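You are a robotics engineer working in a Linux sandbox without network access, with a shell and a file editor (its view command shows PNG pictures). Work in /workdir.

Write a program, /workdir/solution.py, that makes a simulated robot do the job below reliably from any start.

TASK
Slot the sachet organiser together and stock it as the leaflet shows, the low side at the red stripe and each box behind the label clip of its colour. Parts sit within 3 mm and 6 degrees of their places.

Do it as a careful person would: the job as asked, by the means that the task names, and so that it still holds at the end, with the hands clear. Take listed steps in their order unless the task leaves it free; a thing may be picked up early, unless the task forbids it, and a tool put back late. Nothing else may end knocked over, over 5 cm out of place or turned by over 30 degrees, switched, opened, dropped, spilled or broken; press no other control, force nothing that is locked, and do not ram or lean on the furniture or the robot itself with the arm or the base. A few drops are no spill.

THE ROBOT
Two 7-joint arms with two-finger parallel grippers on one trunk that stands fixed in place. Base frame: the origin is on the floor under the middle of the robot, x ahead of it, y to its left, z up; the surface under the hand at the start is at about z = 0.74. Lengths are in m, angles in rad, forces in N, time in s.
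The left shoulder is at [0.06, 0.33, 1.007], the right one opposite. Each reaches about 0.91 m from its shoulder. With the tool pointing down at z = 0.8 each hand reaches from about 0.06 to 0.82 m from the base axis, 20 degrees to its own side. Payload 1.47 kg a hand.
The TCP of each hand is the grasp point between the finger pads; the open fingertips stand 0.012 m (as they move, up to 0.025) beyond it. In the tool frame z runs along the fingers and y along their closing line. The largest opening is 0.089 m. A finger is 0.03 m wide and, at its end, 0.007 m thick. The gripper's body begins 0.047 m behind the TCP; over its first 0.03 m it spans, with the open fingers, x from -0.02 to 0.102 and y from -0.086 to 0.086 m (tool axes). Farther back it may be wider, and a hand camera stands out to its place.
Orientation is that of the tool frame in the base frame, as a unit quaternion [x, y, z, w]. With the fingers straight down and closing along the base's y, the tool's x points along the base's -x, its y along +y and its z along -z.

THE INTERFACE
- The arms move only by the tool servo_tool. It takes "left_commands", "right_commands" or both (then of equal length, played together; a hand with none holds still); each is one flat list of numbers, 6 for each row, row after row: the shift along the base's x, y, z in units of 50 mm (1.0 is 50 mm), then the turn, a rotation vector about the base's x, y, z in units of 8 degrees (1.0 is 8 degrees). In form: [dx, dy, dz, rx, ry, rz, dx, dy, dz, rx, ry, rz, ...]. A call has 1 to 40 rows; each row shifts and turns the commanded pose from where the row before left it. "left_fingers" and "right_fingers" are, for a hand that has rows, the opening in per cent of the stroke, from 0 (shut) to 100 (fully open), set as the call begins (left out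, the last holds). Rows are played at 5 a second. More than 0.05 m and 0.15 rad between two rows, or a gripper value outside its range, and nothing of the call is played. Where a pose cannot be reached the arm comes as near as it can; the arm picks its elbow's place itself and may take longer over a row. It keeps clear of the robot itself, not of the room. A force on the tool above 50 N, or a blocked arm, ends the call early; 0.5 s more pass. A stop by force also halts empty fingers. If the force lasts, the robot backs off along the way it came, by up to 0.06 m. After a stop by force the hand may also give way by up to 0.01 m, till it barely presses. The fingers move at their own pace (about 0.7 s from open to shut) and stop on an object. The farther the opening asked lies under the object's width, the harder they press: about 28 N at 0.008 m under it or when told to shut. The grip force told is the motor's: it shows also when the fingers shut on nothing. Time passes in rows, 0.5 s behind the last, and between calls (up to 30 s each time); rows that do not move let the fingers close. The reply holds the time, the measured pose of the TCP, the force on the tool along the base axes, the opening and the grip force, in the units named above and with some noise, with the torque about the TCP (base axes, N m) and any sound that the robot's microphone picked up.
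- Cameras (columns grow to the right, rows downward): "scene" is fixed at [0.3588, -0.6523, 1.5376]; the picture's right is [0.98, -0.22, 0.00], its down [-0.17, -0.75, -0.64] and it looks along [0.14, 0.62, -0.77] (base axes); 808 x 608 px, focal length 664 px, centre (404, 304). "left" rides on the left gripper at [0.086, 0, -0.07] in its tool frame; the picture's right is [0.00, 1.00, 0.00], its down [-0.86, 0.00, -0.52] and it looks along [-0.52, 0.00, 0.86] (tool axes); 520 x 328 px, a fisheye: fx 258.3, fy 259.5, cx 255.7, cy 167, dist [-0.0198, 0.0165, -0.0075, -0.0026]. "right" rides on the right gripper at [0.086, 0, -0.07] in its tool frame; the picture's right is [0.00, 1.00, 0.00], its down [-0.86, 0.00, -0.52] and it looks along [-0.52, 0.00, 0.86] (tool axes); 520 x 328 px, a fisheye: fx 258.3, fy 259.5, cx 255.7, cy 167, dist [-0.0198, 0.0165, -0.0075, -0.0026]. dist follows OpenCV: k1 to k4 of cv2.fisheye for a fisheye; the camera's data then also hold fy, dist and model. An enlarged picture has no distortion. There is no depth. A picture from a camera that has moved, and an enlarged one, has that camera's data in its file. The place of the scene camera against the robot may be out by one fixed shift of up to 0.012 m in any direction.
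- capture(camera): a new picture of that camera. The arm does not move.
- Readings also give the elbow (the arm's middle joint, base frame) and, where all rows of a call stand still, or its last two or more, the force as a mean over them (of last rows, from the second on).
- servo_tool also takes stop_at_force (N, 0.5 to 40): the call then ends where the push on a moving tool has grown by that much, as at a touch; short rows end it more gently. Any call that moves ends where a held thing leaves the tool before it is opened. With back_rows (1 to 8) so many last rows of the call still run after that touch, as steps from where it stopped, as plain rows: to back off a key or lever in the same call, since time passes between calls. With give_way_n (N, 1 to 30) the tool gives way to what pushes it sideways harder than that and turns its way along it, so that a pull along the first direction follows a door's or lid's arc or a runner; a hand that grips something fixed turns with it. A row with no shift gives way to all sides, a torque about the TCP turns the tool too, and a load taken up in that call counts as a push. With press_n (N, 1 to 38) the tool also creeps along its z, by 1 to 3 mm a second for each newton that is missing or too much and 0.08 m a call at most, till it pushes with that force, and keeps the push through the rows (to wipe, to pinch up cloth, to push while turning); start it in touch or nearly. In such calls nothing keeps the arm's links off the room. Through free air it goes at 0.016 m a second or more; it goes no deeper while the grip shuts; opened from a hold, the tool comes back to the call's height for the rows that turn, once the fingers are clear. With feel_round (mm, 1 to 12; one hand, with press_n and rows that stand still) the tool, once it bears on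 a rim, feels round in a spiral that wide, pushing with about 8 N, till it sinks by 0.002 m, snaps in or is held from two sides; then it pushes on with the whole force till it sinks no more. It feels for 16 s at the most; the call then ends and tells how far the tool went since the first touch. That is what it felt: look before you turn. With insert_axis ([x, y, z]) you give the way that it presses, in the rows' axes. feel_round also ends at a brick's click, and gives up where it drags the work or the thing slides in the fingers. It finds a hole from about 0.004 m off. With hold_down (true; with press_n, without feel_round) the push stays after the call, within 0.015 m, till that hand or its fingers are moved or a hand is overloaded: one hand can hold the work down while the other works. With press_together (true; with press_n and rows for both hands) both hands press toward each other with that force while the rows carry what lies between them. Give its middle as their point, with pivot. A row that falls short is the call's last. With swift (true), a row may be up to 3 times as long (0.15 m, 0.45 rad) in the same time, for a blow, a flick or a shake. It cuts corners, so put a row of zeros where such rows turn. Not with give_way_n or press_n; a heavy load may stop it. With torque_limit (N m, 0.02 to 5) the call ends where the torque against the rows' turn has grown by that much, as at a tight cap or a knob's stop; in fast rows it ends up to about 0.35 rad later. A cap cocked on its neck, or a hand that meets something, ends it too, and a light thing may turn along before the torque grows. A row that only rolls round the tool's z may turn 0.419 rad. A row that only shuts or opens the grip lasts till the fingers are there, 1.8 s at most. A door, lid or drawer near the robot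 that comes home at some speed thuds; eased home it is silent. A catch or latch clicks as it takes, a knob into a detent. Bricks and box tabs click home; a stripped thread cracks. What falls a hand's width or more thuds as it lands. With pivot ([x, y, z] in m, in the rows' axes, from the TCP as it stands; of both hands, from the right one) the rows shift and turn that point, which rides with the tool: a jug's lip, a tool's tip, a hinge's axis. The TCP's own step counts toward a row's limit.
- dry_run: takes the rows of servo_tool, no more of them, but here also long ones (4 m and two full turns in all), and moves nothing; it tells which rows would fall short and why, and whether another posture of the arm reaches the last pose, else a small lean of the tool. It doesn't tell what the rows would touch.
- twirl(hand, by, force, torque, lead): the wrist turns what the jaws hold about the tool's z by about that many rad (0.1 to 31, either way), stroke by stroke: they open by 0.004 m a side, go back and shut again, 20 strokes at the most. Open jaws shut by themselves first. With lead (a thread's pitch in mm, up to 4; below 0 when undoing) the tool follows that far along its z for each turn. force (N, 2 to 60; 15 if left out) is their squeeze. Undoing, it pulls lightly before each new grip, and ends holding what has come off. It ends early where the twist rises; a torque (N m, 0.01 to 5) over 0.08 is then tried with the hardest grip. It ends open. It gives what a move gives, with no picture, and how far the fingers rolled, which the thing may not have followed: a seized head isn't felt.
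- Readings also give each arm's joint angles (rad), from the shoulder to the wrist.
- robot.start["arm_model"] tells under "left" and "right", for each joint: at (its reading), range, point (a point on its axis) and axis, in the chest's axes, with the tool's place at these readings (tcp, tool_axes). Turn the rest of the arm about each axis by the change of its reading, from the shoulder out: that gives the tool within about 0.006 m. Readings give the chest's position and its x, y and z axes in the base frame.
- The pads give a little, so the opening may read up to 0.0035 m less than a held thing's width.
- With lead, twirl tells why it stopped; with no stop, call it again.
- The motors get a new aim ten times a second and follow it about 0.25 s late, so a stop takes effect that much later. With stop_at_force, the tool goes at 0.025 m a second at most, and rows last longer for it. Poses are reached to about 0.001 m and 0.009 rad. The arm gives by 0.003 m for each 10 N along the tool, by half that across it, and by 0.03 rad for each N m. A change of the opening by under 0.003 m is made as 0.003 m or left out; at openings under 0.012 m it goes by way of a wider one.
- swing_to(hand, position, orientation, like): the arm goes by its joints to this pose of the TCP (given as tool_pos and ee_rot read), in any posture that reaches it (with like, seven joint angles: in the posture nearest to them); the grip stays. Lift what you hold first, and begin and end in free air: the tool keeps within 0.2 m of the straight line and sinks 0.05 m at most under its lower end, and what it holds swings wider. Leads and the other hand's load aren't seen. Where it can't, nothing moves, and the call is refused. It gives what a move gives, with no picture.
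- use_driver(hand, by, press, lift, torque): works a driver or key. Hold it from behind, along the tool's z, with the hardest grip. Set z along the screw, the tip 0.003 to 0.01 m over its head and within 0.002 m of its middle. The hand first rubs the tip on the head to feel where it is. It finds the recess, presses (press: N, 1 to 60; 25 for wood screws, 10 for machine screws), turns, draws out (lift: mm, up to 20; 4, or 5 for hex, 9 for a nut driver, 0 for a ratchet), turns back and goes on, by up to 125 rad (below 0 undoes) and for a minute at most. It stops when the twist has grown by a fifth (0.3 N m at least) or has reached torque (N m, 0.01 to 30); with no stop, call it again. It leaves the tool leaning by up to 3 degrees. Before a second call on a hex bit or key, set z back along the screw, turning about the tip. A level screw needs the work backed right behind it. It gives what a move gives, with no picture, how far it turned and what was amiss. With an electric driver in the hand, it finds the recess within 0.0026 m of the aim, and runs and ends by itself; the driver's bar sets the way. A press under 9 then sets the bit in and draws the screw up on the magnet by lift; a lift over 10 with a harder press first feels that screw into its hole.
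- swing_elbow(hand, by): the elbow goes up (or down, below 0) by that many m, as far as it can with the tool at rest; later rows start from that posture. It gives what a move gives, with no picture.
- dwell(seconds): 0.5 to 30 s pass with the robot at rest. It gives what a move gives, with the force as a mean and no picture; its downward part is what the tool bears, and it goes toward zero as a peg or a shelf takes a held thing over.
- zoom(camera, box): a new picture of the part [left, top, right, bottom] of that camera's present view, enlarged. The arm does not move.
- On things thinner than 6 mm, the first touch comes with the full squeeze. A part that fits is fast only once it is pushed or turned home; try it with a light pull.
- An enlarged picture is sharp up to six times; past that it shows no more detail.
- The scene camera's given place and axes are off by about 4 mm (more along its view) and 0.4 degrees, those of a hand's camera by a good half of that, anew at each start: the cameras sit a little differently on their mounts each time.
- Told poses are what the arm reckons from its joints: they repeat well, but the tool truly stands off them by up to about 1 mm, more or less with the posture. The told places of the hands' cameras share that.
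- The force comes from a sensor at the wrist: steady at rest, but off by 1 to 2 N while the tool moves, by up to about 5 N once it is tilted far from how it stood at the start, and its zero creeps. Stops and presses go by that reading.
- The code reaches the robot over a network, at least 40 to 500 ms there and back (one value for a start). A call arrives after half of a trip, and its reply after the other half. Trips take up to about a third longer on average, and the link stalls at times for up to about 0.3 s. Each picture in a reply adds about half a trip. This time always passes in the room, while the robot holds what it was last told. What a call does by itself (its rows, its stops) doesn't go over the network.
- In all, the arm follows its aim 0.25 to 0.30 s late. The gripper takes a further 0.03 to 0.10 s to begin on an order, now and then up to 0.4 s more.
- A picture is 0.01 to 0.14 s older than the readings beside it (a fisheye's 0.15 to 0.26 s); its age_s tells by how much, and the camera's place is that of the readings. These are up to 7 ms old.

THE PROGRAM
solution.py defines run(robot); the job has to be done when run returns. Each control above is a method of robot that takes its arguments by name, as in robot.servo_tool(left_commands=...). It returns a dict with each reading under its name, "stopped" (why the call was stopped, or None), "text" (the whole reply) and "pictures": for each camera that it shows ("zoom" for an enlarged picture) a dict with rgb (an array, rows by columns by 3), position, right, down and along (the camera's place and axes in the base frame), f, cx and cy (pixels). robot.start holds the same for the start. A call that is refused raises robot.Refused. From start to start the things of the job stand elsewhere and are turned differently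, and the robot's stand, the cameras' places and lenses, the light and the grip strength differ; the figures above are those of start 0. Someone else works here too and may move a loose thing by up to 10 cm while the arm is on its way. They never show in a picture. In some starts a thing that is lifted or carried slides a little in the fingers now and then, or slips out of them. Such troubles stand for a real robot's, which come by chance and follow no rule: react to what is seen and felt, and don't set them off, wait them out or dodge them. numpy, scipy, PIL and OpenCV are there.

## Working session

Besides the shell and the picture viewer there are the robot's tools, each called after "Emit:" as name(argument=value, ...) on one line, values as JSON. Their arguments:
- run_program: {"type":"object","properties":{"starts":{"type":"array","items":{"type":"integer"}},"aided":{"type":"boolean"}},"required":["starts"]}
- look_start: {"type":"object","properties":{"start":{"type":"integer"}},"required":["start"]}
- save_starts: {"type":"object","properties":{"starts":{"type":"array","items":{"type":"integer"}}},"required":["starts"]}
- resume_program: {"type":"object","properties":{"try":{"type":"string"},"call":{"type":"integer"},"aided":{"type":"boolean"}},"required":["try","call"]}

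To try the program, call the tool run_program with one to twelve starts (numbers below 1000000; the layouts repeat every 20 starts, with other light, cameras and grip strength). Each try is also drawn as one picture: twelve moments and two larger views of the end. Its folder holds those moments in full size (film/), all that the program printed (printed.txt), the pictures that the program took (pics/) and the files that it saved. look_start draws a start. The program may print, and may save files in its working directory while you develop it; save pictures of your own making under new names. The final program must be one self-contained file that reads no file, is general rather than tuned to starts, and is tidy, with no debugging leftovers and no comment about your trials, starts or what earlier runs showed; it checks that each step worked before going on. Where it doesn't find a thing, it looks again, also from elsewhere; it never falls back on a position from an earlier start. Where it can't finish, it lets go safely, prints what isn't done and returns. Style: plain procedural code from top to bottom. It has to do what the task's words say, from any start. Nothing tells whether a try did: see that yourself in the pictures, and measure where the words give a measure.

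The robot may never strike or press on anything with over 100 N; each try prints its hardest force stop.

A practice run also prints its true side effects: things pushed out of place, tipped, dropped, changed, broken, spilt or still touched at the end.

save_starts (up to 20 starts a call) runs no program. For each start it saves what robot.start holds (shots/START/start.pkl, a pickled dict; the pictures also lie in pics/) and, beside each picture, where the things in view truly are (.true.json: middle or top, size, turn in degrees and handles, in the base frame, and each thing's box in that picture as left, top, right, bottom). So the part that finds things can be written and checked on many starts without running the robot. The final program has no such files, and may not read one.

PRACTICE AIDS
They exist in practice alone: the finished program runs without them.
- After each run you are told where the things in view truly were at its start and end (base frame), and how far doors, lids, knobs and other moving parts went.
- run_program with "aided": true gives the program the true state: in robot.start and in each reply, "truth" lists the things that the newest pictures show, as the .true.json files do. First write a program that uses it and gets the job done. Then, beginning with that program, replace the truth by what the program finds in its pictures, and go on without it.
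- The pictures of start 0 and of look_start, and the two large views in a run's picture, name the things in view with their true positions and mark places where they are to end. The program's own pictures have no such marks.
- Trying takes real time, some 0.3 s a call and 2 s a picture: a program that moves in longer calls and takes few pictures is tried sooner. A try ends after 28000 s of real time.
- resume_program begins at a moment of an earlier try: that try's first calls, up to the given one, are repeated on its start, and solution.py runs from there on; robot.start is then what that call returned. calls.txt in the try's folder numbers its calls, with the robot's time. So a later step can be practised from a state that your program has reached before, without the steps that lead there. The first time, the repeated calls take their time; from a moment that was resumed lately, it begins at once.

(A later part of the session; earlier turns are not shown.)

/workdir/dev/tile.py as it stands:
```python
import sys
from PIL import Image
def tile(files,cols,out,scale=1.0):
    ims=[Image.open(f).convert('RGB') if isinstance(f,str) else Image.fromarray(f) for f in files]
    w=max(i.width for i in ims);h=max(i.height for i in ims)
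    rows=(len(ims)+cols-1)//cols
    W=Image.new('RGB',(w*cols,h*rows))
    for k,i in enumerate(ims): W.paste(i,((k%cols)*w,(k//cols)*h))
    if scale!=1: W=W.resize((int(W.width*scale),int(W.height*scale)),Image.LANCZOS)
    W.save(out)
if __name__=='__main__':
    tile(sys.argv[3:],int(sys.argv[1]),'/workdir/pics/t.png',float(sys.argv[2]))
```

Emit:
run_program(starts=[0], aided=true)

```text
start 0: the program ran to its end; ended at 204 s after 111 calls; force stops 0; side effects: none; picture: runs/004_start0/film.png
truly, at the start (base frame, m): organiser base middle [0.66, 0.043, 0.747], turned 154.0 degrees; sloping wall middle [0.679, -0.14, 0.797], turned -111.0 degrees; sloping wall middle [0.665, -0.178, 0.797], turned -111.0 degrees; sloping wall middle [0.65, -0.215, 0.797], turned -111.0 degrees; sloping wall middle [0.636, -0.253, 0.797], turned -111.0 degrees; low rail middle [0.627, 0.323, 0.769], turned -80.0 degrees; medium rail middle [0.667, 0.33, 0.778], turned -80.0 degrees; tall rail middle [0.706, 0.338, 0.787], turned -80.0 degrees; green label clip middle [0.466, 0.095, 0.751], turned -103.0 degrees; green tea box middle [0.43, 0.283, 0.777], turned -77.0 degrees; red label clip middle [0.533, -0.153, 0.751], turned -109.0 degrees; spiced tea box middle [0.517, -0.317, 0.777], turned -8.0 degrees; pink label clip middle [0.438, 0.176, 0.751], turned -101.0 degrees; sweetener box middle [0.498, 0.433, 0.777], turned -109.0 degrees; brown label clip middle [0.446, -0.067, 0.751], turned -56.0 degrees; sugar box middle [0.556, -0.421, 0.796], turned 163.0 degrees
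truly, at the end (base frame, m): organiser base middle [0.66, 0.043, 0.747], turned 154.0 degrees; sloping wall middle [0.678, -0.142, 0.797], turned -111.0 degrees; sloping wall middle [0.664, -0.179, 0.797], turned -111.0 degrees; sloping wall middle [0.65, -0.216, 0.797], turned -111.0 degrees; sloping wall middle [0.636, -0.254, 0.797], turned -111.0 degrees; low rail middle [0.628, 0.324, 0.769], turned -80.0 degrees; medium rail middle [0.668, 0.331, 0.778], turned -80.0 degrees; tall rail middle [0.707, 0.338, 0.787], turned -80.0 degrees; green label clip middle [0.466, 0.095, 0.751], turned -103.0 degrees; green tea box middle [0.43, 0.283, 0.777], turned -77.0 degrees; red label clip middle [0.533, -0.153, 0.751], turned -109.0 degrees; spiced tea box middle [0.517, -0.317, 0.777], turned -8.0 degrees; pink label clip middle [0.438, 0.176, 0.751], turned -101.0 degrees; sweetener box middle [0.498, 0.433, 0.777], turned -109.0 degrees; brown label clip middle [0.446, -0.067, 0.751], turned -56.0 degrees; sugar box middle [0.556, -0.421, 0.796], turned 163.0 degrees
ox', [0.556, -0.421, 0.796], [0.056, 0.04, 0.113], 163.0, 0)]
   zoom 6.35 times;  [('organiser base', [0.66, 0.043, 0.747], [0.25, 0.16, 0.014], 154.0, 0), ('sloping wall', [0.678, -0.142, 0.797], [0.005, 0.14, 0.097], -111.0, 0), ('sloping wall', [0.664, -0.179, 0.797], [0.005, 0.14, 0.097], -111.0, 0), ('sloping wall', [0.65, -0.216, 0.797], [0.005, 0.14, 0.097], -111.0, 0), ('sloping wall', [0.636, -0.254, 0.797], [0.005, 0.14, 0.097], -111.0, 0), ('low rail', [0.628, 0.324, 0.769], [0.24, 0.005, 0.05], -80.0, 0), ('medium rail', [0.668, 0.331, 0.778], [0.24, 0.005, 0.068], -80.0, 0), ('tall rail', [0.707, 0.338, 0.787], [0.24, 0.005, 0.086], -80.0, 0), ('green label clip', [0.466, 0.095, 0.751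], [0.034, 0.012, 0.022], -103.0, 0), ('green tea box', [0.43, 0.283, 0.777], [0.056, 0.04, 0.075], -77.0, 0), ('red label clip', [0.533, -0.153, 0.751], [0.034, 0.012, 0.022], -109.0, 0), ('spiced tea box', [0.517, -0.317, 0.777], [0.056, 0.04, 0.075], -8.0, 0), ('pink label clip', [0.438, 0.176, 0.751], [0.034, 0.012, 0.022], -101.0, 0), ('sweetener box', [0.498, 0.433, 0.777], [0.056, 0.04, 0.075], -109.0, 0), ('brown label clip', [0.446, -0.067, 0.751], [0.034, 0.012, 0.022], -56.0, 0), ('sugar box', [0.556, -0.421, 0.796], [0.056, 0.04, 0.113], 163.0, 0)]
go left [0.5 0.1 1. ] err [-0.7  0.7 -0.5] [ 0.22  0.13 -0.13] F [0.5, -0.1, -0.6] w 0.0048 q [2.323, -0.574, -1.55, 1.831, -0.588, 1.368, -2.056] None t 191.2 real 3.3
go left [0.62 0.33 0.97] err [ 0.5 -1.2 -0.3] [ 0.18 -0.15 -0.18] F [-0.1, 0.1, -0.3] w 0.0048 q [2.278, -0.539, -2.037, 1.627, -0.501, 1.286, -1.072] None t 194.8 real 5.7
go left [0.7455 0.345  0.89  ] err [-0.5  0.1 -0.6] [-0.07 -0.09 -0.02] F [0.0, 0.3, -0.5] w 0.0048 q [2.726, -1.026, -2.285, 0.944, -0.712, 1.419, -1.147] None t 196.5 real 2.3
go left [0.7455 0.345  0.832 ] err [-0.6 -0.6  0.5] [-0.15 -0.18 -0.02] F [-0.1, 0.3, -0.6] w 0.0048 q [2.695, -1.084, -2.288, 1.033, -0.757, 1.306, -1.112] None t 197.8 real 2.2
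go left [0.7455 0.345  0.81  ] err [ 0.7 -0.7  3.4] [ 0.    0.   -0.02] F [-2.9, -0.6, 4.7] w 0.0048 q [2.714, -1.1, -2.335, 1.035, -0.74, 1.267, -1.115] None t 199.7 real 3.8
go left [0.7462 0.3443 0.8134] err [ 0.3  1.4 -3. ] [0.   0.   0.14] F [0.0, 0.2, -0.2] w 0.0307 q [2.712, -1.105, -2.335, 1.035, -0.744, 1.264, -1.115] None t 202.1 real 4.0
go left [0.7455 0.345  0.89  ] err [-0.3 -0.8  0.5] [ 0.    0.   -0.02] F [0.2, 0.1, 0.0] w 0.0307 q [2.73, -1.031, -2.279, 0.934, -0.719, 1.428, -1.141] None t 203.6 real 1.7
```

```bash
cd /workdir; grep -v zoom runs/004_start0/printed.txt | cut -c1-215 | head -48; ls runs/004_start0/pics/*.png | xargs -n1 basename | tr '\n' ' '
```

```text
go left [0.35 0.45 1.1 ] err [-0.1  0.4  0.1] [-0.11  0.    0.11] F [0.0, 0.0, -0.3] w 0.089 q [1.105, -1.086, -0.752, 2.089, -0.695, 1.908, -2.714] None t 2.8 real 2.5
go right [ 0.636 -0.253  0.92 ] err [ 0.1 -0.2 -0.1] [-0.02 -0.11  0.27] F [0.0, -0.4, -0.2] w 0.0307 q [0.215, 0.412, -0.098, 1.637, 0.042, 1.094, -2.674] None t 5.3 real 2.8
go right [ 0.636 -0.253  0.815] err [0.  0.4 0.4] [-0.02 -0.11 -0.2 ] F [-0.1, -0.2, -0.2] w 0.0307 q [0.197, 0.546, -0.073, 1.749, 0.049, 0.846, -2.669] None t 10.5 real 6.1
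go right [ 0.636 -0.253  0.815] err [ 0.2 -0.1  0.7] [0.13 0.09 0.02] F [0.1, 1.3, 1.9] w 0.0048 q [0.192, 0.548, -0.07, 1.745, 0.051, 0.852, -2.676] None t 12.2 real 3.8
go right [ 0.636 -0.253  0.84 ] err [ 0.  -0.3 -0.3] [ 0.06  0.34 -0.2 ] F [0.0, -0.1, -0.7] w 0.0048 q [0.218, 0.513, -0.101, 1.724, 0.065, 0.915, -2.683] None t 14.1 real 4.0
go right [ 0.636 -0.253  0.97 ] err [-0.4 -0.3 -0.2] [-0.06 -0.34  0.27] F [-0.2, -0.7, -0.5] w 0.0048 q [0.206, 0.372, -0.089, 1.552, 0.033, 1.215, -2.669] None t 15.8 real 3.4
[[-0.86836446  0.30593676 -0.39031508]
 [ 0.49592657  0.53569344 -0.68343937]
 [-0.         -0.78704208 -0.61689931]]
go right [ 0.56 -0.3   1.02] err [1.2 1.4 0.2] [-0.16 -0.   -0.28] F [0.0, -0.2, -0.8] w 0.0048 q [0.48, 0.66, -0.206, 1.131, -0.518, 2.019, -2.412] None t 18.9 real 5.2
go right [ 0.636 -0.253  0.97 ] err [-0.7 -0.8 -0.7] [-0.09  0.13  0.27] F [-0.2, -0.3, -0.6] w 0.0048 q [0.211, 0.379, -0.096, 1.541, 0.037, 1.227, -2.669] None t 22.2 real 4.9
go right [ 0.636 -0.253  0.84 ] err [0.  0.1 0.4] [ 0.18 -0.27 -0.32] F [0.0, -0.2, -1.2] w 0.0048 q [0.19, 0.504, -0.068, 1.735, 0.045, 0.899, -2.667] None t 24.0 real 4.0
go right [ 0.636 -0.253  0.812] err [ 0.2 -0.2  3.4] [-0.25 -0.07  0.15] F [-1.9, -0.4, 3.5] w 0.0048 q [0.215, 0.548, -0.093, 1.747, 0.058, 0.85, -2.683] None t 26.1 real 4.1
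time: 26.1
left_tool_pos: [0.35, 0.4501, 1.1001]
left_ee_rot: [-0.001, 1.0, -0.001, 0.0]
left_ft_force: [-0.2, 0.3, 0.0]
left_wrist_torque: [-0.05, -0.04, -0.01]
left_width: 0.089
left_gripper_force: 0.0
left_joint angles: [1.105, -1.086, -0.752, 2.089, -0.693, 1.908, -2.714]
left_elbow: [-0.0161, 0.562, 1.1779]
right_tool_pos: [0.6362, -0.2532, 0.8154]
right_ee_rot: [0.181, 0.984, -0.002, 0.001]
right_ft_force: [-1.9, -0.4, 3.5]
right_wrist_torque: [0.01, 0.06, -0.01]
right_width: 0.0048
right_gripper_force: 26.8
right_joint angles: [0.215, 0.548, -0.093, 1.747, 0.058, 0.85, -2.683]
right_elbow: [0.254, -0.2931, 1.23]
right joints allow a turn about the tool's z of: [6.283, -0.873]
chest position: [-0.0001, -0.0002, 1.0071]
chest axes: [[1.0, 0.0, 0.0001], [0.0, 1.0, 0.0], [-0.0001, 0.0, 1.0]]
go right [ 0.6362 -0.2532  0.8154] err [ 0.2 -0.2 -3. ] [-0.25 -0.07  0.15] F [-0.3, -0.1, -0.1] w 0.0307 q [0.213, 0.552, -0.091, 1.749, 0.058, 0.841, -2.683] None t 28.1 real 3.0
go right [ 0.636 -0.253  1.   ] err [-0.7  0.6 -0.2] [ 0.13  0.09 -0.09] F [0.0, -0.2, -0.3] w 0.0307 q [0.188, 0.367, -0.068, 1.471, 0.028, 1.306, -2.658] None t 30.0 real 2.9
go right [ 0.446 -0.067  0.95 ] err [0.1 0.2 0.3] [-0.01 -0.26  0.21] F [-0.2, -0.4, 0.0] w 0.0307 q [0.49, 0.007, 0.108, 2.082, -0.003, 1.049, -1.566] None t 32.5 real 2.6
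go right [ 0.446 -0.067  0.77 ] err [-0.1 -0.2 -0.1] [ 0.31  0.09 -0.31] F [-0.3, -0.2, -0.2] w 0.0358 q [0.546, 0.33, 0.049, 2.258, -0.021, 0.552, -1.548] None t 34.6 real 2.3
go right [ 0.446 -0.067  0.768] err [0.2 0.7 0.5] [-0.15  0.21  0.21] F [-0.2, -0.4, 1.0] w 0.0122 q [0.55, 0.339, 0.047, 2.251, -0.031, 0.557, -1.545] None t 36.3 real 3.3
go right [ 0.446 -0.067  0.97 ] err [ 0.5 -0.2 -0.4] [-0.05 -0.1   0.05] F [-0.2, -0.1, -0.4] w 0.0122 q [0.52, -0.009, 0.077, 2.044, 0.0, 1.105, -1.567] None t 38.6 real 4.3
go right [ 0.5  -0.35  1.05] err [ 0.2  0.1 -0.5] [-0.01 -0.13 -0.24] F [0.3, 0.2, -0.3] w 0.0122 q [0.37, 0.323, -0.044, 1.576, -0.677, 1.939, -2.389] None t 41.8 real 5.3
go right [ 0.5  -0.35  1.05] err [-0.2  0.  -0.5] [0.16 0.05 0.17] F [0.2, -0.6, -0.7] w 0.0122 q [0.532, 0.323, -0.239, 1.588, -0.639, 1.904, -0.859] None t 45.6 real 6.4
go right [ 0.5  -0.35  1.05] err [-0.1 -0.3 -0.5] [-0.26 -0.34  0.04] F [0.2, -0.5, -0.4] w 0.0122 q [0.396, 0.316, -0.073, 1.587, -0.675, 1.929, -2.391] None t 49.4 real 6.4
go right [ 0.446 -0.067  0.97 ] err [-0.6  0.6  0.9] [0.01 0.26 0.05] F [0.0, -0.5, -0.5] w 0.0122 q [0.499, -0.007, 0.098, 2.037, 0.003, 1.115, -1.569] None t 52.1 real 5.7
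go right [ 0.446 -0.067  0.769] err [ 0.3  0.  -0.4] [0.05 0.1  0.05] F [0.4, 0.1, 0.7] w 0.0122 q [0.546, 0.335, 0.051, 2.255, -0.028, 0.552, -1.548] None t 54.2 real 3.8
go right [ 0.446 -0.067  0.768] err [0.2 0.  0.6] [ 0.04 -0.41  0.05] F [-0.1, -0.2, -0.2] w 0.0352 q [0.552, 0.333, 0.045, 2.26, -0.037, 0.543, -1.539] None t 55.8 real 1.7
go right [ 0.446 -0.067  0.97 ] err [-0.1 -0.4 -0.2] [0.05 0.1  0.05] F [0.2, 0.1, -0.1] w 0.0352 q [0.52, -0.009, 0.075, 2.042, 0.003, 1.107, -1.571] None t 57.9 real 2.9
go right [ 0.35 -0.55  1.  ] err [-1.   0.  -0.6] [-0.11  0.03 -0.02] F [0.2, 0.2, -0.1] w 0.0352 q [0.182, -0.515, -0.698, 2.309, -0.344, 1.26, -2.958] None t 61.4 real 3.7
go left [0.6  0.33 0.97] err [-0.2  0.5  0.1] [ 0.25 -0.06 -0.34] F [-0.6, 0.3, 0.1] w 0.0307 q [2.171, -0.483, -1.962, 1.723, -0.473, 1.258, -1.08] None t 65.1 real 4.6
000_left.png 000_right.png 000_scene.png 001_zoom.png 002_zoom.png 012_right.png 013_zoom.png 015_zoom.png 016_zoom.png 017_zoom.png 030_right.png 031_zoom.png 034_zoom.png 036_zoom.png 049_zoom.png 060_zoom.png 061_zoom.png 073_zoom.png 083_zoom.png 085_zoom.png 097_zoom.png 107_zoom.png 108_zoom.png 120_zoom.png 130_zoom.png 131_zoom.png 
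```

```bash
cd /workdir; P=runs/004_start0/pics; python3 dev/tile.py 2 1 $P/015_zoom.png $P/016_zoom.png $P/034_zoom.png $P/036_zoom.png; cp pics/t.png pics/t1.png;  python3 dev/tile.py 2 1 $P/060_zoom.png $P/061_zoom.png $P/107_zoom.png $P/130_zoom.png
```

```text
(no output)
```

View /workdir/pics/t1.png

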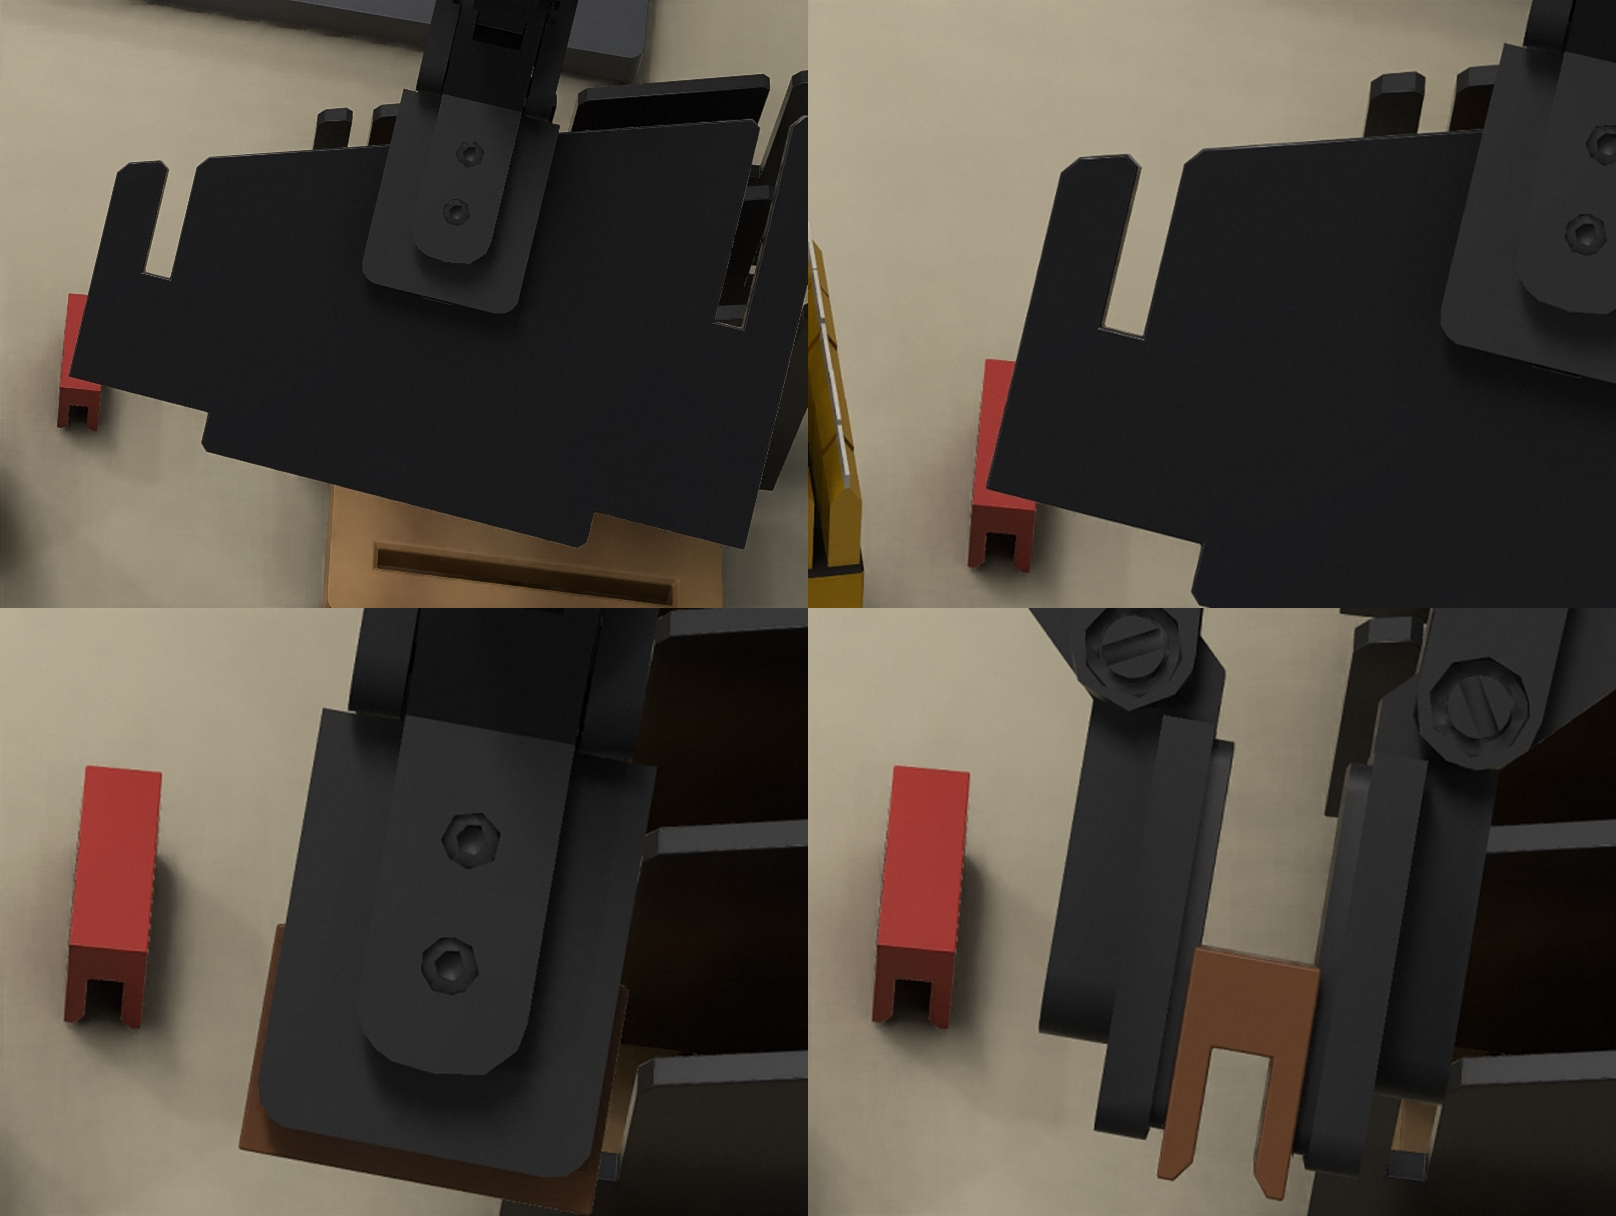

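View /workdir/pics/t.png

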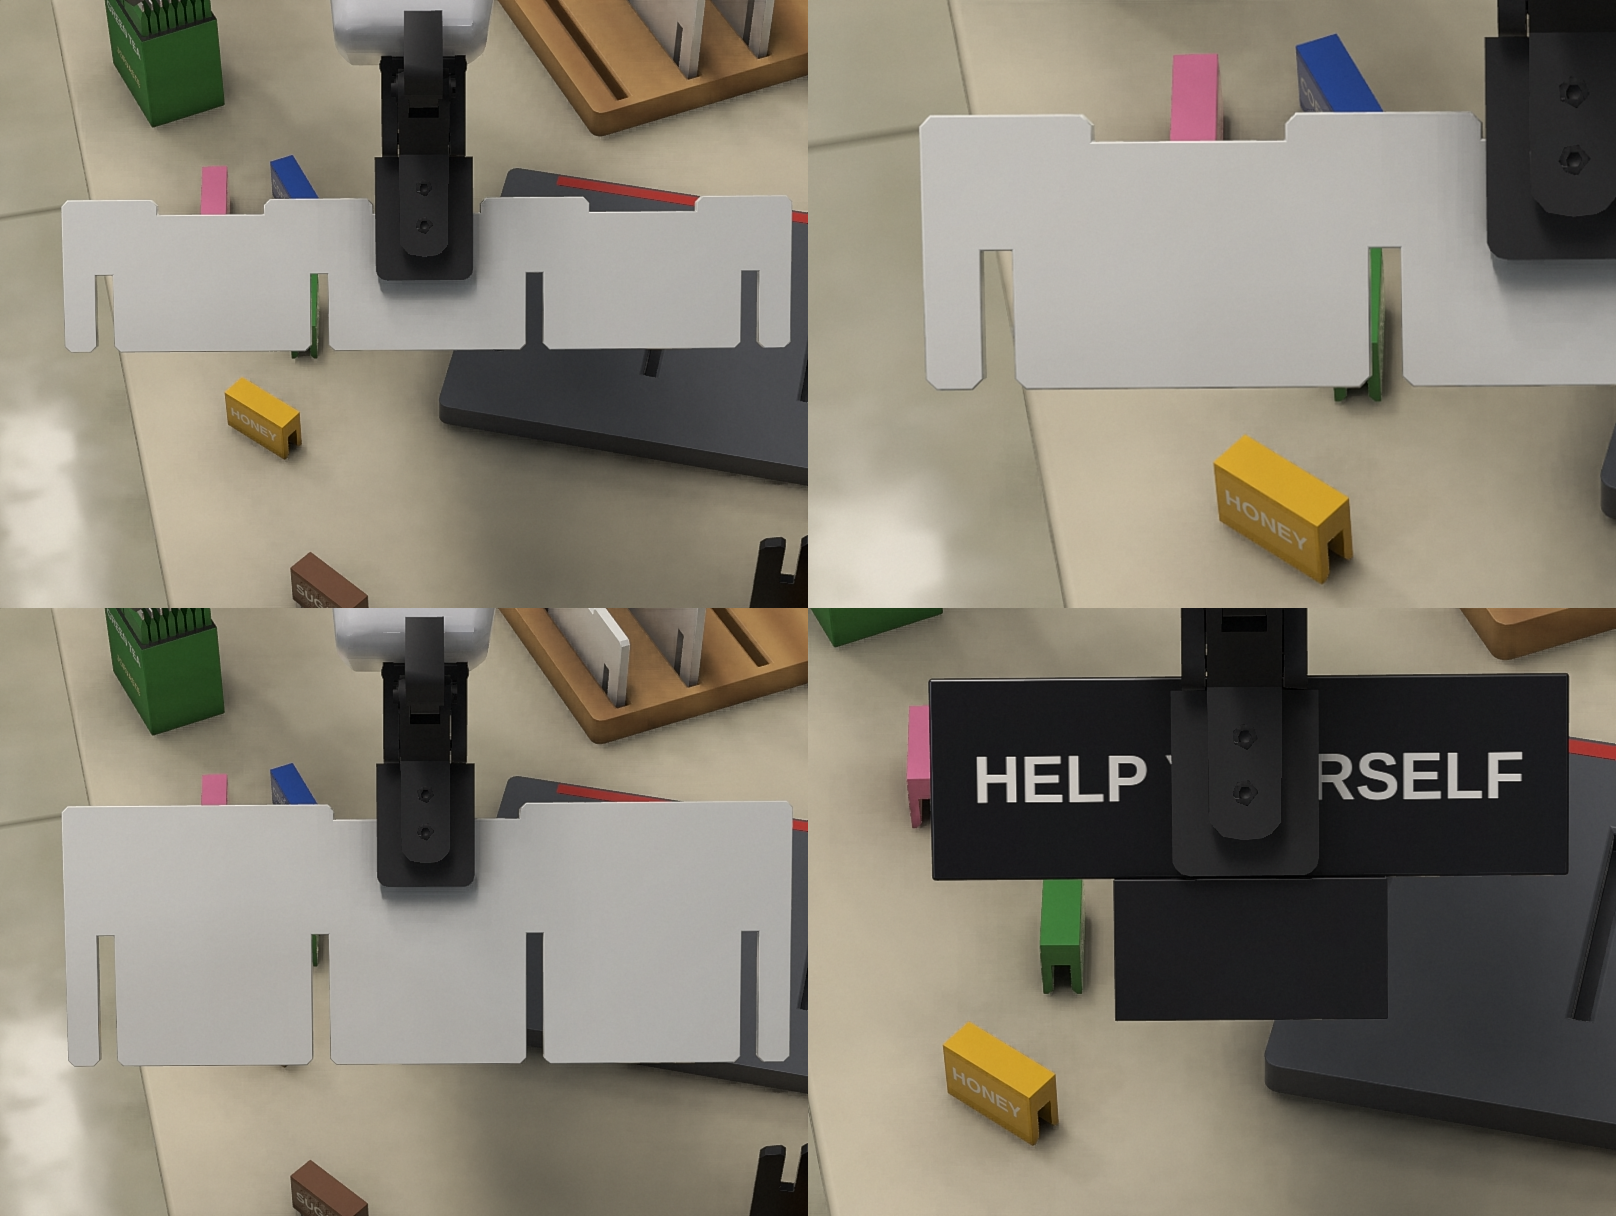

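```bash
cd /workdir; cat > dev/meas.py <<'EOF'
import numpy as np, json, cv2
from PIL import Image
from scipy import ndimage as ni
P='runs/004_start0/pics/'
def load(f):
    d=json.load(open(f+'.json')); d={k:(np.array(v) if isinstance(v,list) else v) for k,v in d.items()}
    d['rgb']=np.array(Image.open(f+'.png').convert('RGB')); return d
def proj(p,X):
    d=np.array(X)-p['position']; z=d@p['along']
    return np.stack([p['cx']+p['f']*(d@p['right'])/z,p['cy']+p['f']*(d@p['down'])/z],-1)
def face(X,sc):
    v=np.array(X)-sc['position']; v/=np.linalg.norm(v)
    x=-np.cross(v,[0,0,1.]); x/=np.linalg.norm(x)
    return np.array([x,v,np.cross(x,v)]).T
def rect(p,O,ex,ey,xr,yr,s):
    xs=np.arange(xr[0],xr[1],s); ys=np.arange(yr[0],yr[1],s)
    X=O+xs[None,:,None]*ex/1000+ys[:,None,None]*ey/1000
    u=proj(p,X).astype(np.float32)-0.5
    return cv2.remap(p['rgb'],u[...,0],u[...,1],cv2.INTER_CUBIC)
def outline(img,mask,s,x0,y0,eps=0.25):
    c=max(cv2.findContours(mask.astype(np.uint8),cv2.RETR_EXTERNAL,cv2.CHAIN_APPROX_NONE)[0],key=cv2.contourArea)
    return cv2.approxPolyDP(c,eps/s,True)[:,0]*s+[x0,y0]
if __name__=='__main__':
    s=0.05
    for f,X,kind in [('015',[0.56,-0.30,1.02],'d'),('017',[0.56,-0.30,1.02],'d'),('016',[0.56,-0.30,1.02],'d'),('060',[0.48,-0.1,1.0],'w'),('061',[0.48,-0.1,1.0],'w'),('083',[0.48,-0.1,1.0],'w'),('107',[0.48,-0.1,1.0],'w'),('130',[0.48,-0.1,1.0],'d'),('036',[0.5,-0.35,1.05],'b')]:
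        p=load(P+f+'_zoom'); R=face(X,p)
        img=rect(p,np.array(X),-R[:,0],R[:,2],(-130,130),(-40,100),s).astype(float)
        g=img.mean(2); sat=img.max(2)-img.min(2)
        m={'d':(g<60)&(sat<12)&(g>5)&(img[...,2]>=img[...,0]),'w':(g>125)&(sat<12),'b':(img[...,0]>img[...,2]+35)&(g<110)&(img[...,1]>0.5*img[...,0])}[kind]
        m=ni.binary_opening(m,iterations=4)
        o=outline(img,m,s,-130,-40)
        print(f,' '.join('%.1f,%.1f'%tuple(q) for q in o if kind=='b' or abs(q[0])>17 or q[1]>30)[:1100])
EOF
python3 dev/meas.py; python3 dev/tile.py 3 1 runs/004_start0/pics/{013,031,049,120}_zoom.png runs/004_start0/pics/{012,030}_right.png
```

```text
015 69.8,-33.5 69.2,-33.5 67.4,-31.6 67.2,-30.6 67.6,-30.4 67.2,-28.6 67.6,-28.0 67.2,-27.0 67.5,-25.5 67.2,-23.4 67.7,-21.8 67.2,-21.3 67.1,-18.4 67.2,-17.8 67.6,-17.5 67.1,-17.2 67.4,-16.9 66.9,-16.3 67.5,-15.3 67.0,-11.1 67.5,-8.1 67.0,-7.1 67.3,-6.1 67.2,-2.2 67.6,-1.9 67.1,-1.0 67.5,0.6 67.1,3.1 67.4,4.2 67.1,4.5 67.4,5.1 67.1,6.5 67.5,9.5 67.0,11.3 66.5,11.1 66.2,11.5 64.8,10.9 64.2,11.2 62.2,10.9 61.1,11.1 60.9,10.7 61.2,10.2 60.5,7.9 61.1,7.4 60.5,6.4 60.8,5.7 59.8,4.9 60.7,4.6 60.4,4.3 60.7,4.0 59.9,3.2 60.7,3.0 60.5,1.9 60.8,1.7 60.8,-0.2 60.2,-1.0 60.8,-1.2 60.8,-4.8 60.0,-5.4 60.7,-5.5 61.0,-7.6 60.6,-8.9 60.8,-13.7 60.5,-14.3 60.8,-15.1 60.4,-16.4 60.8,-18.8 60.4,-19.3 60.7,-20.4 60.5,-20.9 60.9,-21.6 60.5,-23.1 60.7,-25.9 60.3,-26.4 60.7,-26.8 60.6,-29.5 59.1,-30.9 58.2,-30.2 57.4,-30.4 56.8,-29.9 56.2,-30.2 52.5,-28.5 51.6,-28.8 50.1,-27.4 49.4,-28.1 48.7,-28.0 48.5,-27.4 47.8,-27.6 47.2,-26.9 46.1,-27.0 45.5,-26.3 43.9,-26.3 43.4,-25.6 43.1,-25.9 42.1,-25.4 41.4,-25.5 40.9,-25.0 40.6,-25.4 39.6,-24.8 38.7,-24.9 38.2,-24.0 37.1,-24.1 34.7,-23.1 33.4,-23.2 33.2,-22.3 32.5,-
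017 76.7,-27.9 67.6,-25.8 67.2,-25.4 67.5,-24.0 67.1,-17.9 67.4,-13.6 67.1,-13.0 67.4,-10.8 67.1,-6.2 67.4,-5.8 67.1,-5.1 67.1,1.2 67.5,1.7 67.1,2.0 67.1,5.5 67.5,6.2 67.1,6.7 67.2,11.2 60.9,11.1 61.0,-13.0 60.5,-14.8 60.9,-15.3 60.7,-18.9 61.0,-20.0 60.7,-20.6 60.9,-20.9 60.6,-24.1 30.9,-17.0 30.6,-16.6 29.9,-16.8 28.4,-16.1 27.6,-16.2 27.6,-15.8 27.9,-15.9 27.7,-15.2 27.2,-15.3 27.1,-16.1 26.0,-15.5 25.7,-14.9 26.6,-14.7 26.0,-13.9 26.2,-13.4 25.0,-13.0 25.5,-12.1 25.1,-11.9 25.4,-11.6 24.0,-10.3 24.2,-10.1 24.7,-10.7 25.0,-10.4 25.7,-11.2 25.9,-9.8 25.2,-9.4 25.9,-8.3 25.6,-7.8 24.4,-8.2 24.1,-7.9 23.6,-8.7 23.8,-8.0 23.0,-8.0 22.5,-7.1 19.9,-6.6 20.2,-6.2 21.6,-6.7 22.2,-6.3 22.7,-6.7 23.0,-6.4 23.3,-7.4 24.0,-6.9 24.4,-6.9 24.2,-6.4 24.7,-5.6 24.9,-5.9 25.2,-5.4 25.6,-6.1 26.2,-6.0 26.6,-5.6 25.9,-5.5 26.0,-4.5 25.3,-4.1 25.7,-3.5 24.8,-2.9 25.3,-3.5 24.7,-3.9 25.4,-4.4 25.0,-5.2 24.2,-4.1 24.8,-3.5 24.6,-3.1 23.5,-2.5 24.2,-2.0 23.9,-1.8 21.6,-3.0 19.4,-1.6 19.7,-0.9 19.9,-1.7 20.2,-1.5 21.7,-2.8 22.7,-2.1 22.7,-1.4 23.0,-1.9 23.6,-1.3 23.9,-1.8 24.2,-1.2 23.5,-0.3 24.2,0.4 23.5,1.
016 -17.4,-5.9 -17.8,-6.5 -18.4,-6.2 -18.8,-6.5 -19.7,-5.8 -20.5,-5.9 -20.5,-5.4 -21.1,-5.7 -22.3,-5.4 -23.2,-4.4 -24.2,-4.8 -26.5,-3.5 -27.1,-3.6 -27.6,-3.2 -27.5,-2.9 -29.2,-3.0 -29.8,-2.5 -33.5,-1.6 -34.1,-1.0 -35.3,-1.0 -37.6,-0.3 -38.2,0.3 -38.5,-0.0 -41.1,0.8 -42.3,1.6 -43.0,1.3 -45.7,2.3 -47.7,4.7 -47.6,8.6 -47.3,9.2 -47.7,9.5 -47.7,29.2 -54.2,29.0 -54.0,25.9 -54.4,24.7 -54.1,24.3 -54.0,21.0 -54.5,20.0 -54.1,19.6 -54.3,16.9 -54.0,15.2 -54.1,13.9 -54.5,13.6 -54.1,13.4 -54.1,12.4 -54.6,11.6 -54.1,10.7 -54.5,9.5 -54.1,8.3 -54.8,8.2 -54.3,7.9 -54.8,7.4 -54.2,7.1 -54.5,6.9 -54.3,6.6 -56.1,5.4 -60.0,6.9 -61.7,7.2 -63.7,10.1 -63.2,11.1 -63.6,11.5 -63.6,13.0 -63.2,13.4 -63.7,13.7 -63.6,21.3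 -63.2,21.6 -63.7,22.0 -63.7,26.0 -63.0,26.0 -63.7,26.5 -63.2,26.8 -63.7,27.1 -63.5,32.0 -63.8,32.8 -63.5,39.4 -63.7,41.6 -63.4,42.0 -63.7,43.0 -63.2,43.6 -63.7,44.1 -63.7,53.1 -62.0,53.4 -57.3,53.1 -56.2,53.5 -53.5,53.2 -53.2,53.5 -52.9,53.2 -47.6,53.4 -47.4,53.0 -46.8,53.5 -46.0,53.5 -45.7,53.0 -45.4,53.4 -41.6,53.5 -41.3,53.2 -40.7,53.5 -34.0,53.6 -33.5,55.0 -33.6,60.1 -32.3,61.5 -30.5,61.8 -18.1,58.
060 128.4,-3.3 126.8,-4.9 126.1,-5.1 99.0,-4.9 97.2,-3.1 97.2,-1.9 96.3,-0.3 61.8,-0.2 61.4,-0.8 61.5,-3.1 59.4,-5.2 36.8,-5.2 27.4,-4.8 26.8,-4.2 27.0,-4.0 27.7,-4.6 28.2,-4.4 27.9,-4.0 28.0,-2.4 27.5,0.8 27.5,3.2 27.8,3.9 27.3,5.0 27.6,7.2 27.2,10.1 27.5,10.7 27.2,11.1 27.2,12.7 26.8,13.2 27.1,15.1 26.6,16.2 26.9,16.7 25.8,17.3 26.2,19.0 25.0,20.7 24.2,25.1 23.2,26.5 20.5,28.0 17.5,28.4 -18.5,-4.4 -25.4,-4.8 -26.6,-4.5 -28.0,-4.9 -28.9,-4.6 -42.8,-4.9 -43.0,-4.6 -44.2,-4.4 -46.0,-2.4 -45.9,-0.2 -46.9,0.5 -53.8,0.7 -57.0,0.2 -57.3,0.5 -59.9,0.9 -81.1,0.7 -81.9,-0.0 -81.8,-2.0 -82.2,-2.8 -83.7,-4.2 -84.9,-4.4 -101.5,-4.1 -110.8,-4.4 -113.2,-2.2 -112.8,2.7 -113.1,7.0 -112.8,7.6 -113.1,20.1 -112.9,43.2 -111.5,45.0 -110.2,45.4 -105.0,45.4 -103.0,43.8 -102.8,20.5 -102.5,20.0 -97.9,19.7 -96.5,20.2 -96.3,21.5 -96.4,43.1 -94.7,45.3 -79.2,45.4 -76.9,45.0 -61.2,45.2 -60.2,44.9 -60.0,45.2 -56.6,45.2 -55.8,45.0 -33.0,45.3 -31.3,43.6 -31.0,41.8 -31.4,40.4 -31.1,39.7 -31.2,20.0 -30.5,19.6 -25.3,19.7 -25.0,20.3 -24.8,24.5 -25.1,33.5 -24.8,36.8 -25.1,38.8 -24.8,40.2 -25.1,42.3 -24.8,43.4 -23.0,45.0 -9.
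061 -27.6,-4.7 -28.0,-5.1 -42.6,-5.0 -43.2,-4.6 -44.1,-4.6 -45.8,-2.9 -45.9,-0.4 -46.5,0.5 -52.5,0.3 -53.1,0.7 -56.4,0.1 -58.7,0.7 -69.0,0.4 -81.0,0.6 -81.9,-0.6 -81.8,-2.8 -83.7,-4.5 -111.0,-4.5 -113.1,-2.4 -112.8,4.0 -112.9,43.5 -110.8,45.6 -104.7,45.5 -102.7,43.6 -102.5,19.9 -97.0,19.8 -96.4,20.5 -96.4,43.6 -94.3,45.5 -41.0,45.2 -39.4,44.9 -32.9,45.2 -31.1,43.4 -30.9,19.7 -25.0,19.7 -24.8,43.0 -23.1,45.0 14.2,45.0
083 128.8,-5.1 128.1,-6.1 126.7,-7.0 99.7,-6.8 97.7,-4.9 97.5,-2.1 96.8,-1.6 94.6,-1.5 92.2,-2.1 62.2,-1.8 61.8,-2.1 61.7,-4.8 59.6,-6.8 32.2,-6.4 28.4,-5.9 28.8,-5.6 28.3,-5.4 28.0,-6.0 26.4,-4.5 27.0,-3.8 27.3,-4.4 28.0,-2.9 27.5,-2.2 27.6,-0.8 27.2,0.5 27.6,2.2 26.7,6.7 27.0,8.7 26.6,13.5 25.9,16.1 26.0,16.7 25.4,17.0 25.2,20.0 24.5,20.7 23.2,26.1 21.0,27.5 18.6,28.2 -22.5,-5.5 -23.0,-5.2 -27.9,-5.2 -28.8,-5.6 -43.3,-5.6 -45.4,-3.5 -45.6,-2.4 -45.3,-1.8 -45.8,-0.3 -47.0,0.2 -55.8,0.1 -56.2,-0.3 -57.1,-0.4 -57.5,0.1 -58.9,-0.1 -59.7,0.4 -63.3,0.5 -63.8,0.2 -65.8,0.6 -68.4,0.2 -68.8,0.7 -69.2,0.2 -80.5,0.5 -81.3,-0.4 -81.2,-2.8 -83.1,-4.3 -84.1,-4.6 -99.2,-4.2 -103.6,-4.6 -110.4,-4.5 -112.6,-2.1 -112.2,39.9 -111.8,48.7 -112.1,52.1 -111.6,55.7 -111.9,56.1 -111.8,61.6 -109.4,63.4 -105.1,63.4 -103.8,63.1 -102.1,61.5 -101.8,57.1 -102.0,29.3 -101.2,28.7 -96.8,28.5 -95.8,29.0 -95.4,31.0 -95.8,37.8 -95.3,42.4 -95.4,53.1 -95.0,53.8 -95.4,54.6 -95.2,61.2 -93.4,63.1 -72.6,62.9 -70.3,62.6 -63.0,62.9 -53.2,62.4 -40.9,62.2 -38.3,62.7 -32.3,62.4 -30.5,60.8 -30.2,59.8 -30.4,40.9 -30.8,37.2 -30.5,36.3 
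107 128.6,-4.0 126.8,-5.9 93.6,-5.7 89.3,-6.1 88.4,-5.6 84.7,-5.5 69.9,-5.6 66.9,-6.1 40.8,-5.9 38.9,-4.3 38.8,-3.3 38.4,-3.0 38.4,-0.7 31.2,-0.8 26.8,-0.5 28.9,0.1 28.1,0.7 28.5,1.2 27.9,3.4 28.1,6.4 27.6,7.1 27.9,7.8 27.7,10.3 27.2,10.9 27.5,11.6 26.9,13.8 27.3,14.4 26.8,15.4 27.2,16.6 26.0,17.5 26.1,19.2 25.6,19.9 25.7,20.3 25.2,20.7 24.6,24.5 23.2,26.6 -22.8,-0.2 -23.3,-0.8 -23.5,-3.4 -25.2,-5.2 -28.0,-5.1 -28.4,-5.8 -36.0,-5.4 -42.9,-5.6 -43.1,-5.4 -42.4,-4.9 -44.1,-5.2 -56.5,-5.0 -56.8,-4.7 -57.3,-5.1 -63.5,-4.9 -76.8,-5.1 -78.2,-4.8 -106.0,-5.0 -111.2,-4.8 -112.9,-3.1 -112.7,7.1 -113.0,24.0 -112.6,27.1 -112.9,29.8 -112.8,36.8 -112.5,37.4 -112.8,38.0 -112.5,47.6 -112.8,53.1 -112.5,55.4 -112.5,61.1 -112.8,61.8 -112.5,79.2 -110.5,81.1 -104.7,80.8 -103.8,80.4 -102.5,78.7 -102.8,69.4 -102.5,62.5 -102.6,37.7 -101.2,37.2 -96.7,37.4 -96.2,38.2 -96.2,62.7 -95.9,63.4 -96.1,68.3 -95.8,69.4 -96.1,78.8 -94.5,80.8 -89.2,81.1 -86.2,80.7 -32.9,80.8 -31.2,78.9 -31.0,57.0 -31.4,51.9 -31.0,50.7 -31.0,37.4 -29.8,37.1 -25.2,37.2 -24.8,38.0 -24.9,43.8 -24.5,47.1 -24.6,61.6 -24.3,62.7 -24.6,63.4 -24.5,7
130 87.2,76.5 87.0,75.1 86.5,75.7 85.4,75.9 85.0,75.4 85.8,74.2 86.6,74.6 87.2,74.2 86.4,73.5 86.4,72.7 86.1,73.2 85.2,73.1 86.6,71.6 86.2,70.9 85.6,71.1 85.8,71.6 85.2,71.5 84.5,72.2 84.6,70.2 85.1,70.5 85.7,70.1 86.0,69.2 85.4,69.1 84.9,69.8 84.2,69.0 83.8,69.1 84.1,68.6 83.6,68.2 83.7,67.5 84.0,68.1 84.8,68.0 84.2,67.7 84.6,67.0 84.6,67.5 84.9,67.8 85.2,67.6 86.1,68.9 86.2,68.7 85.9,68.1 86.2,67.5 85.6,67.2 85.8,67.0 85.4,65.9 86.8,67.0 86.5,67.3 86.7,67.7 87.4,67.0 86.3,65.5 85.9,65.7 85.5,65.2 86.6,65.0 85.4,64.2 86.4,63.5 86.2,63.0 85.2,62.6 85.0,62.8 85.7,63.6 85.0,63.8 84.1,63.0 85.1,61.4 85.7,62.0 85.9,61.8 85.7,59.6 86.2,59.1 85.4,58.4 85.2,58.7 85.6,59.2 84.9,59.0 84.9,58.5 84.2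,57.9 84.5,57.2 84.2,56.9 83.8,57.1 84.1,56.4 83.2,55.4 82.9,56.1 82.7,55.5 83.1,55.2 82.2,54.8 83.5,54.6 85.1,55.0 86.9,44.9 88.2,39.9 87.6,38.6 88.5,38.0 88.1,36.6 88.8,34.0 89.4,33.9 89.8,32.5 89.4,16.0 89.6,13.1 88.5,12.0 88.2,12.4 79.3,49.2 79.0,48.8 79.4,48.5 79.1,46.9 79.4,46.6 78.9,46.2 79.7,45.9 79.1,45.9 78.8,45.4 78.5,45.7 78.8,46.2 78.3,46.2 77.9,45.0 78.4,43.8 78.1,43.6 77.2,44.1 77.2,43.4 
036 -0.8,3.7 -1.0,26.1 0.5,26.2 2.1,24.2 2.1,13.1 7.8,12.9 8.2,13.6 8.2,24.2 9.8,26.2 11.1,26.3 11.3,26.0 11.2,3.9 10.8,3.6
```

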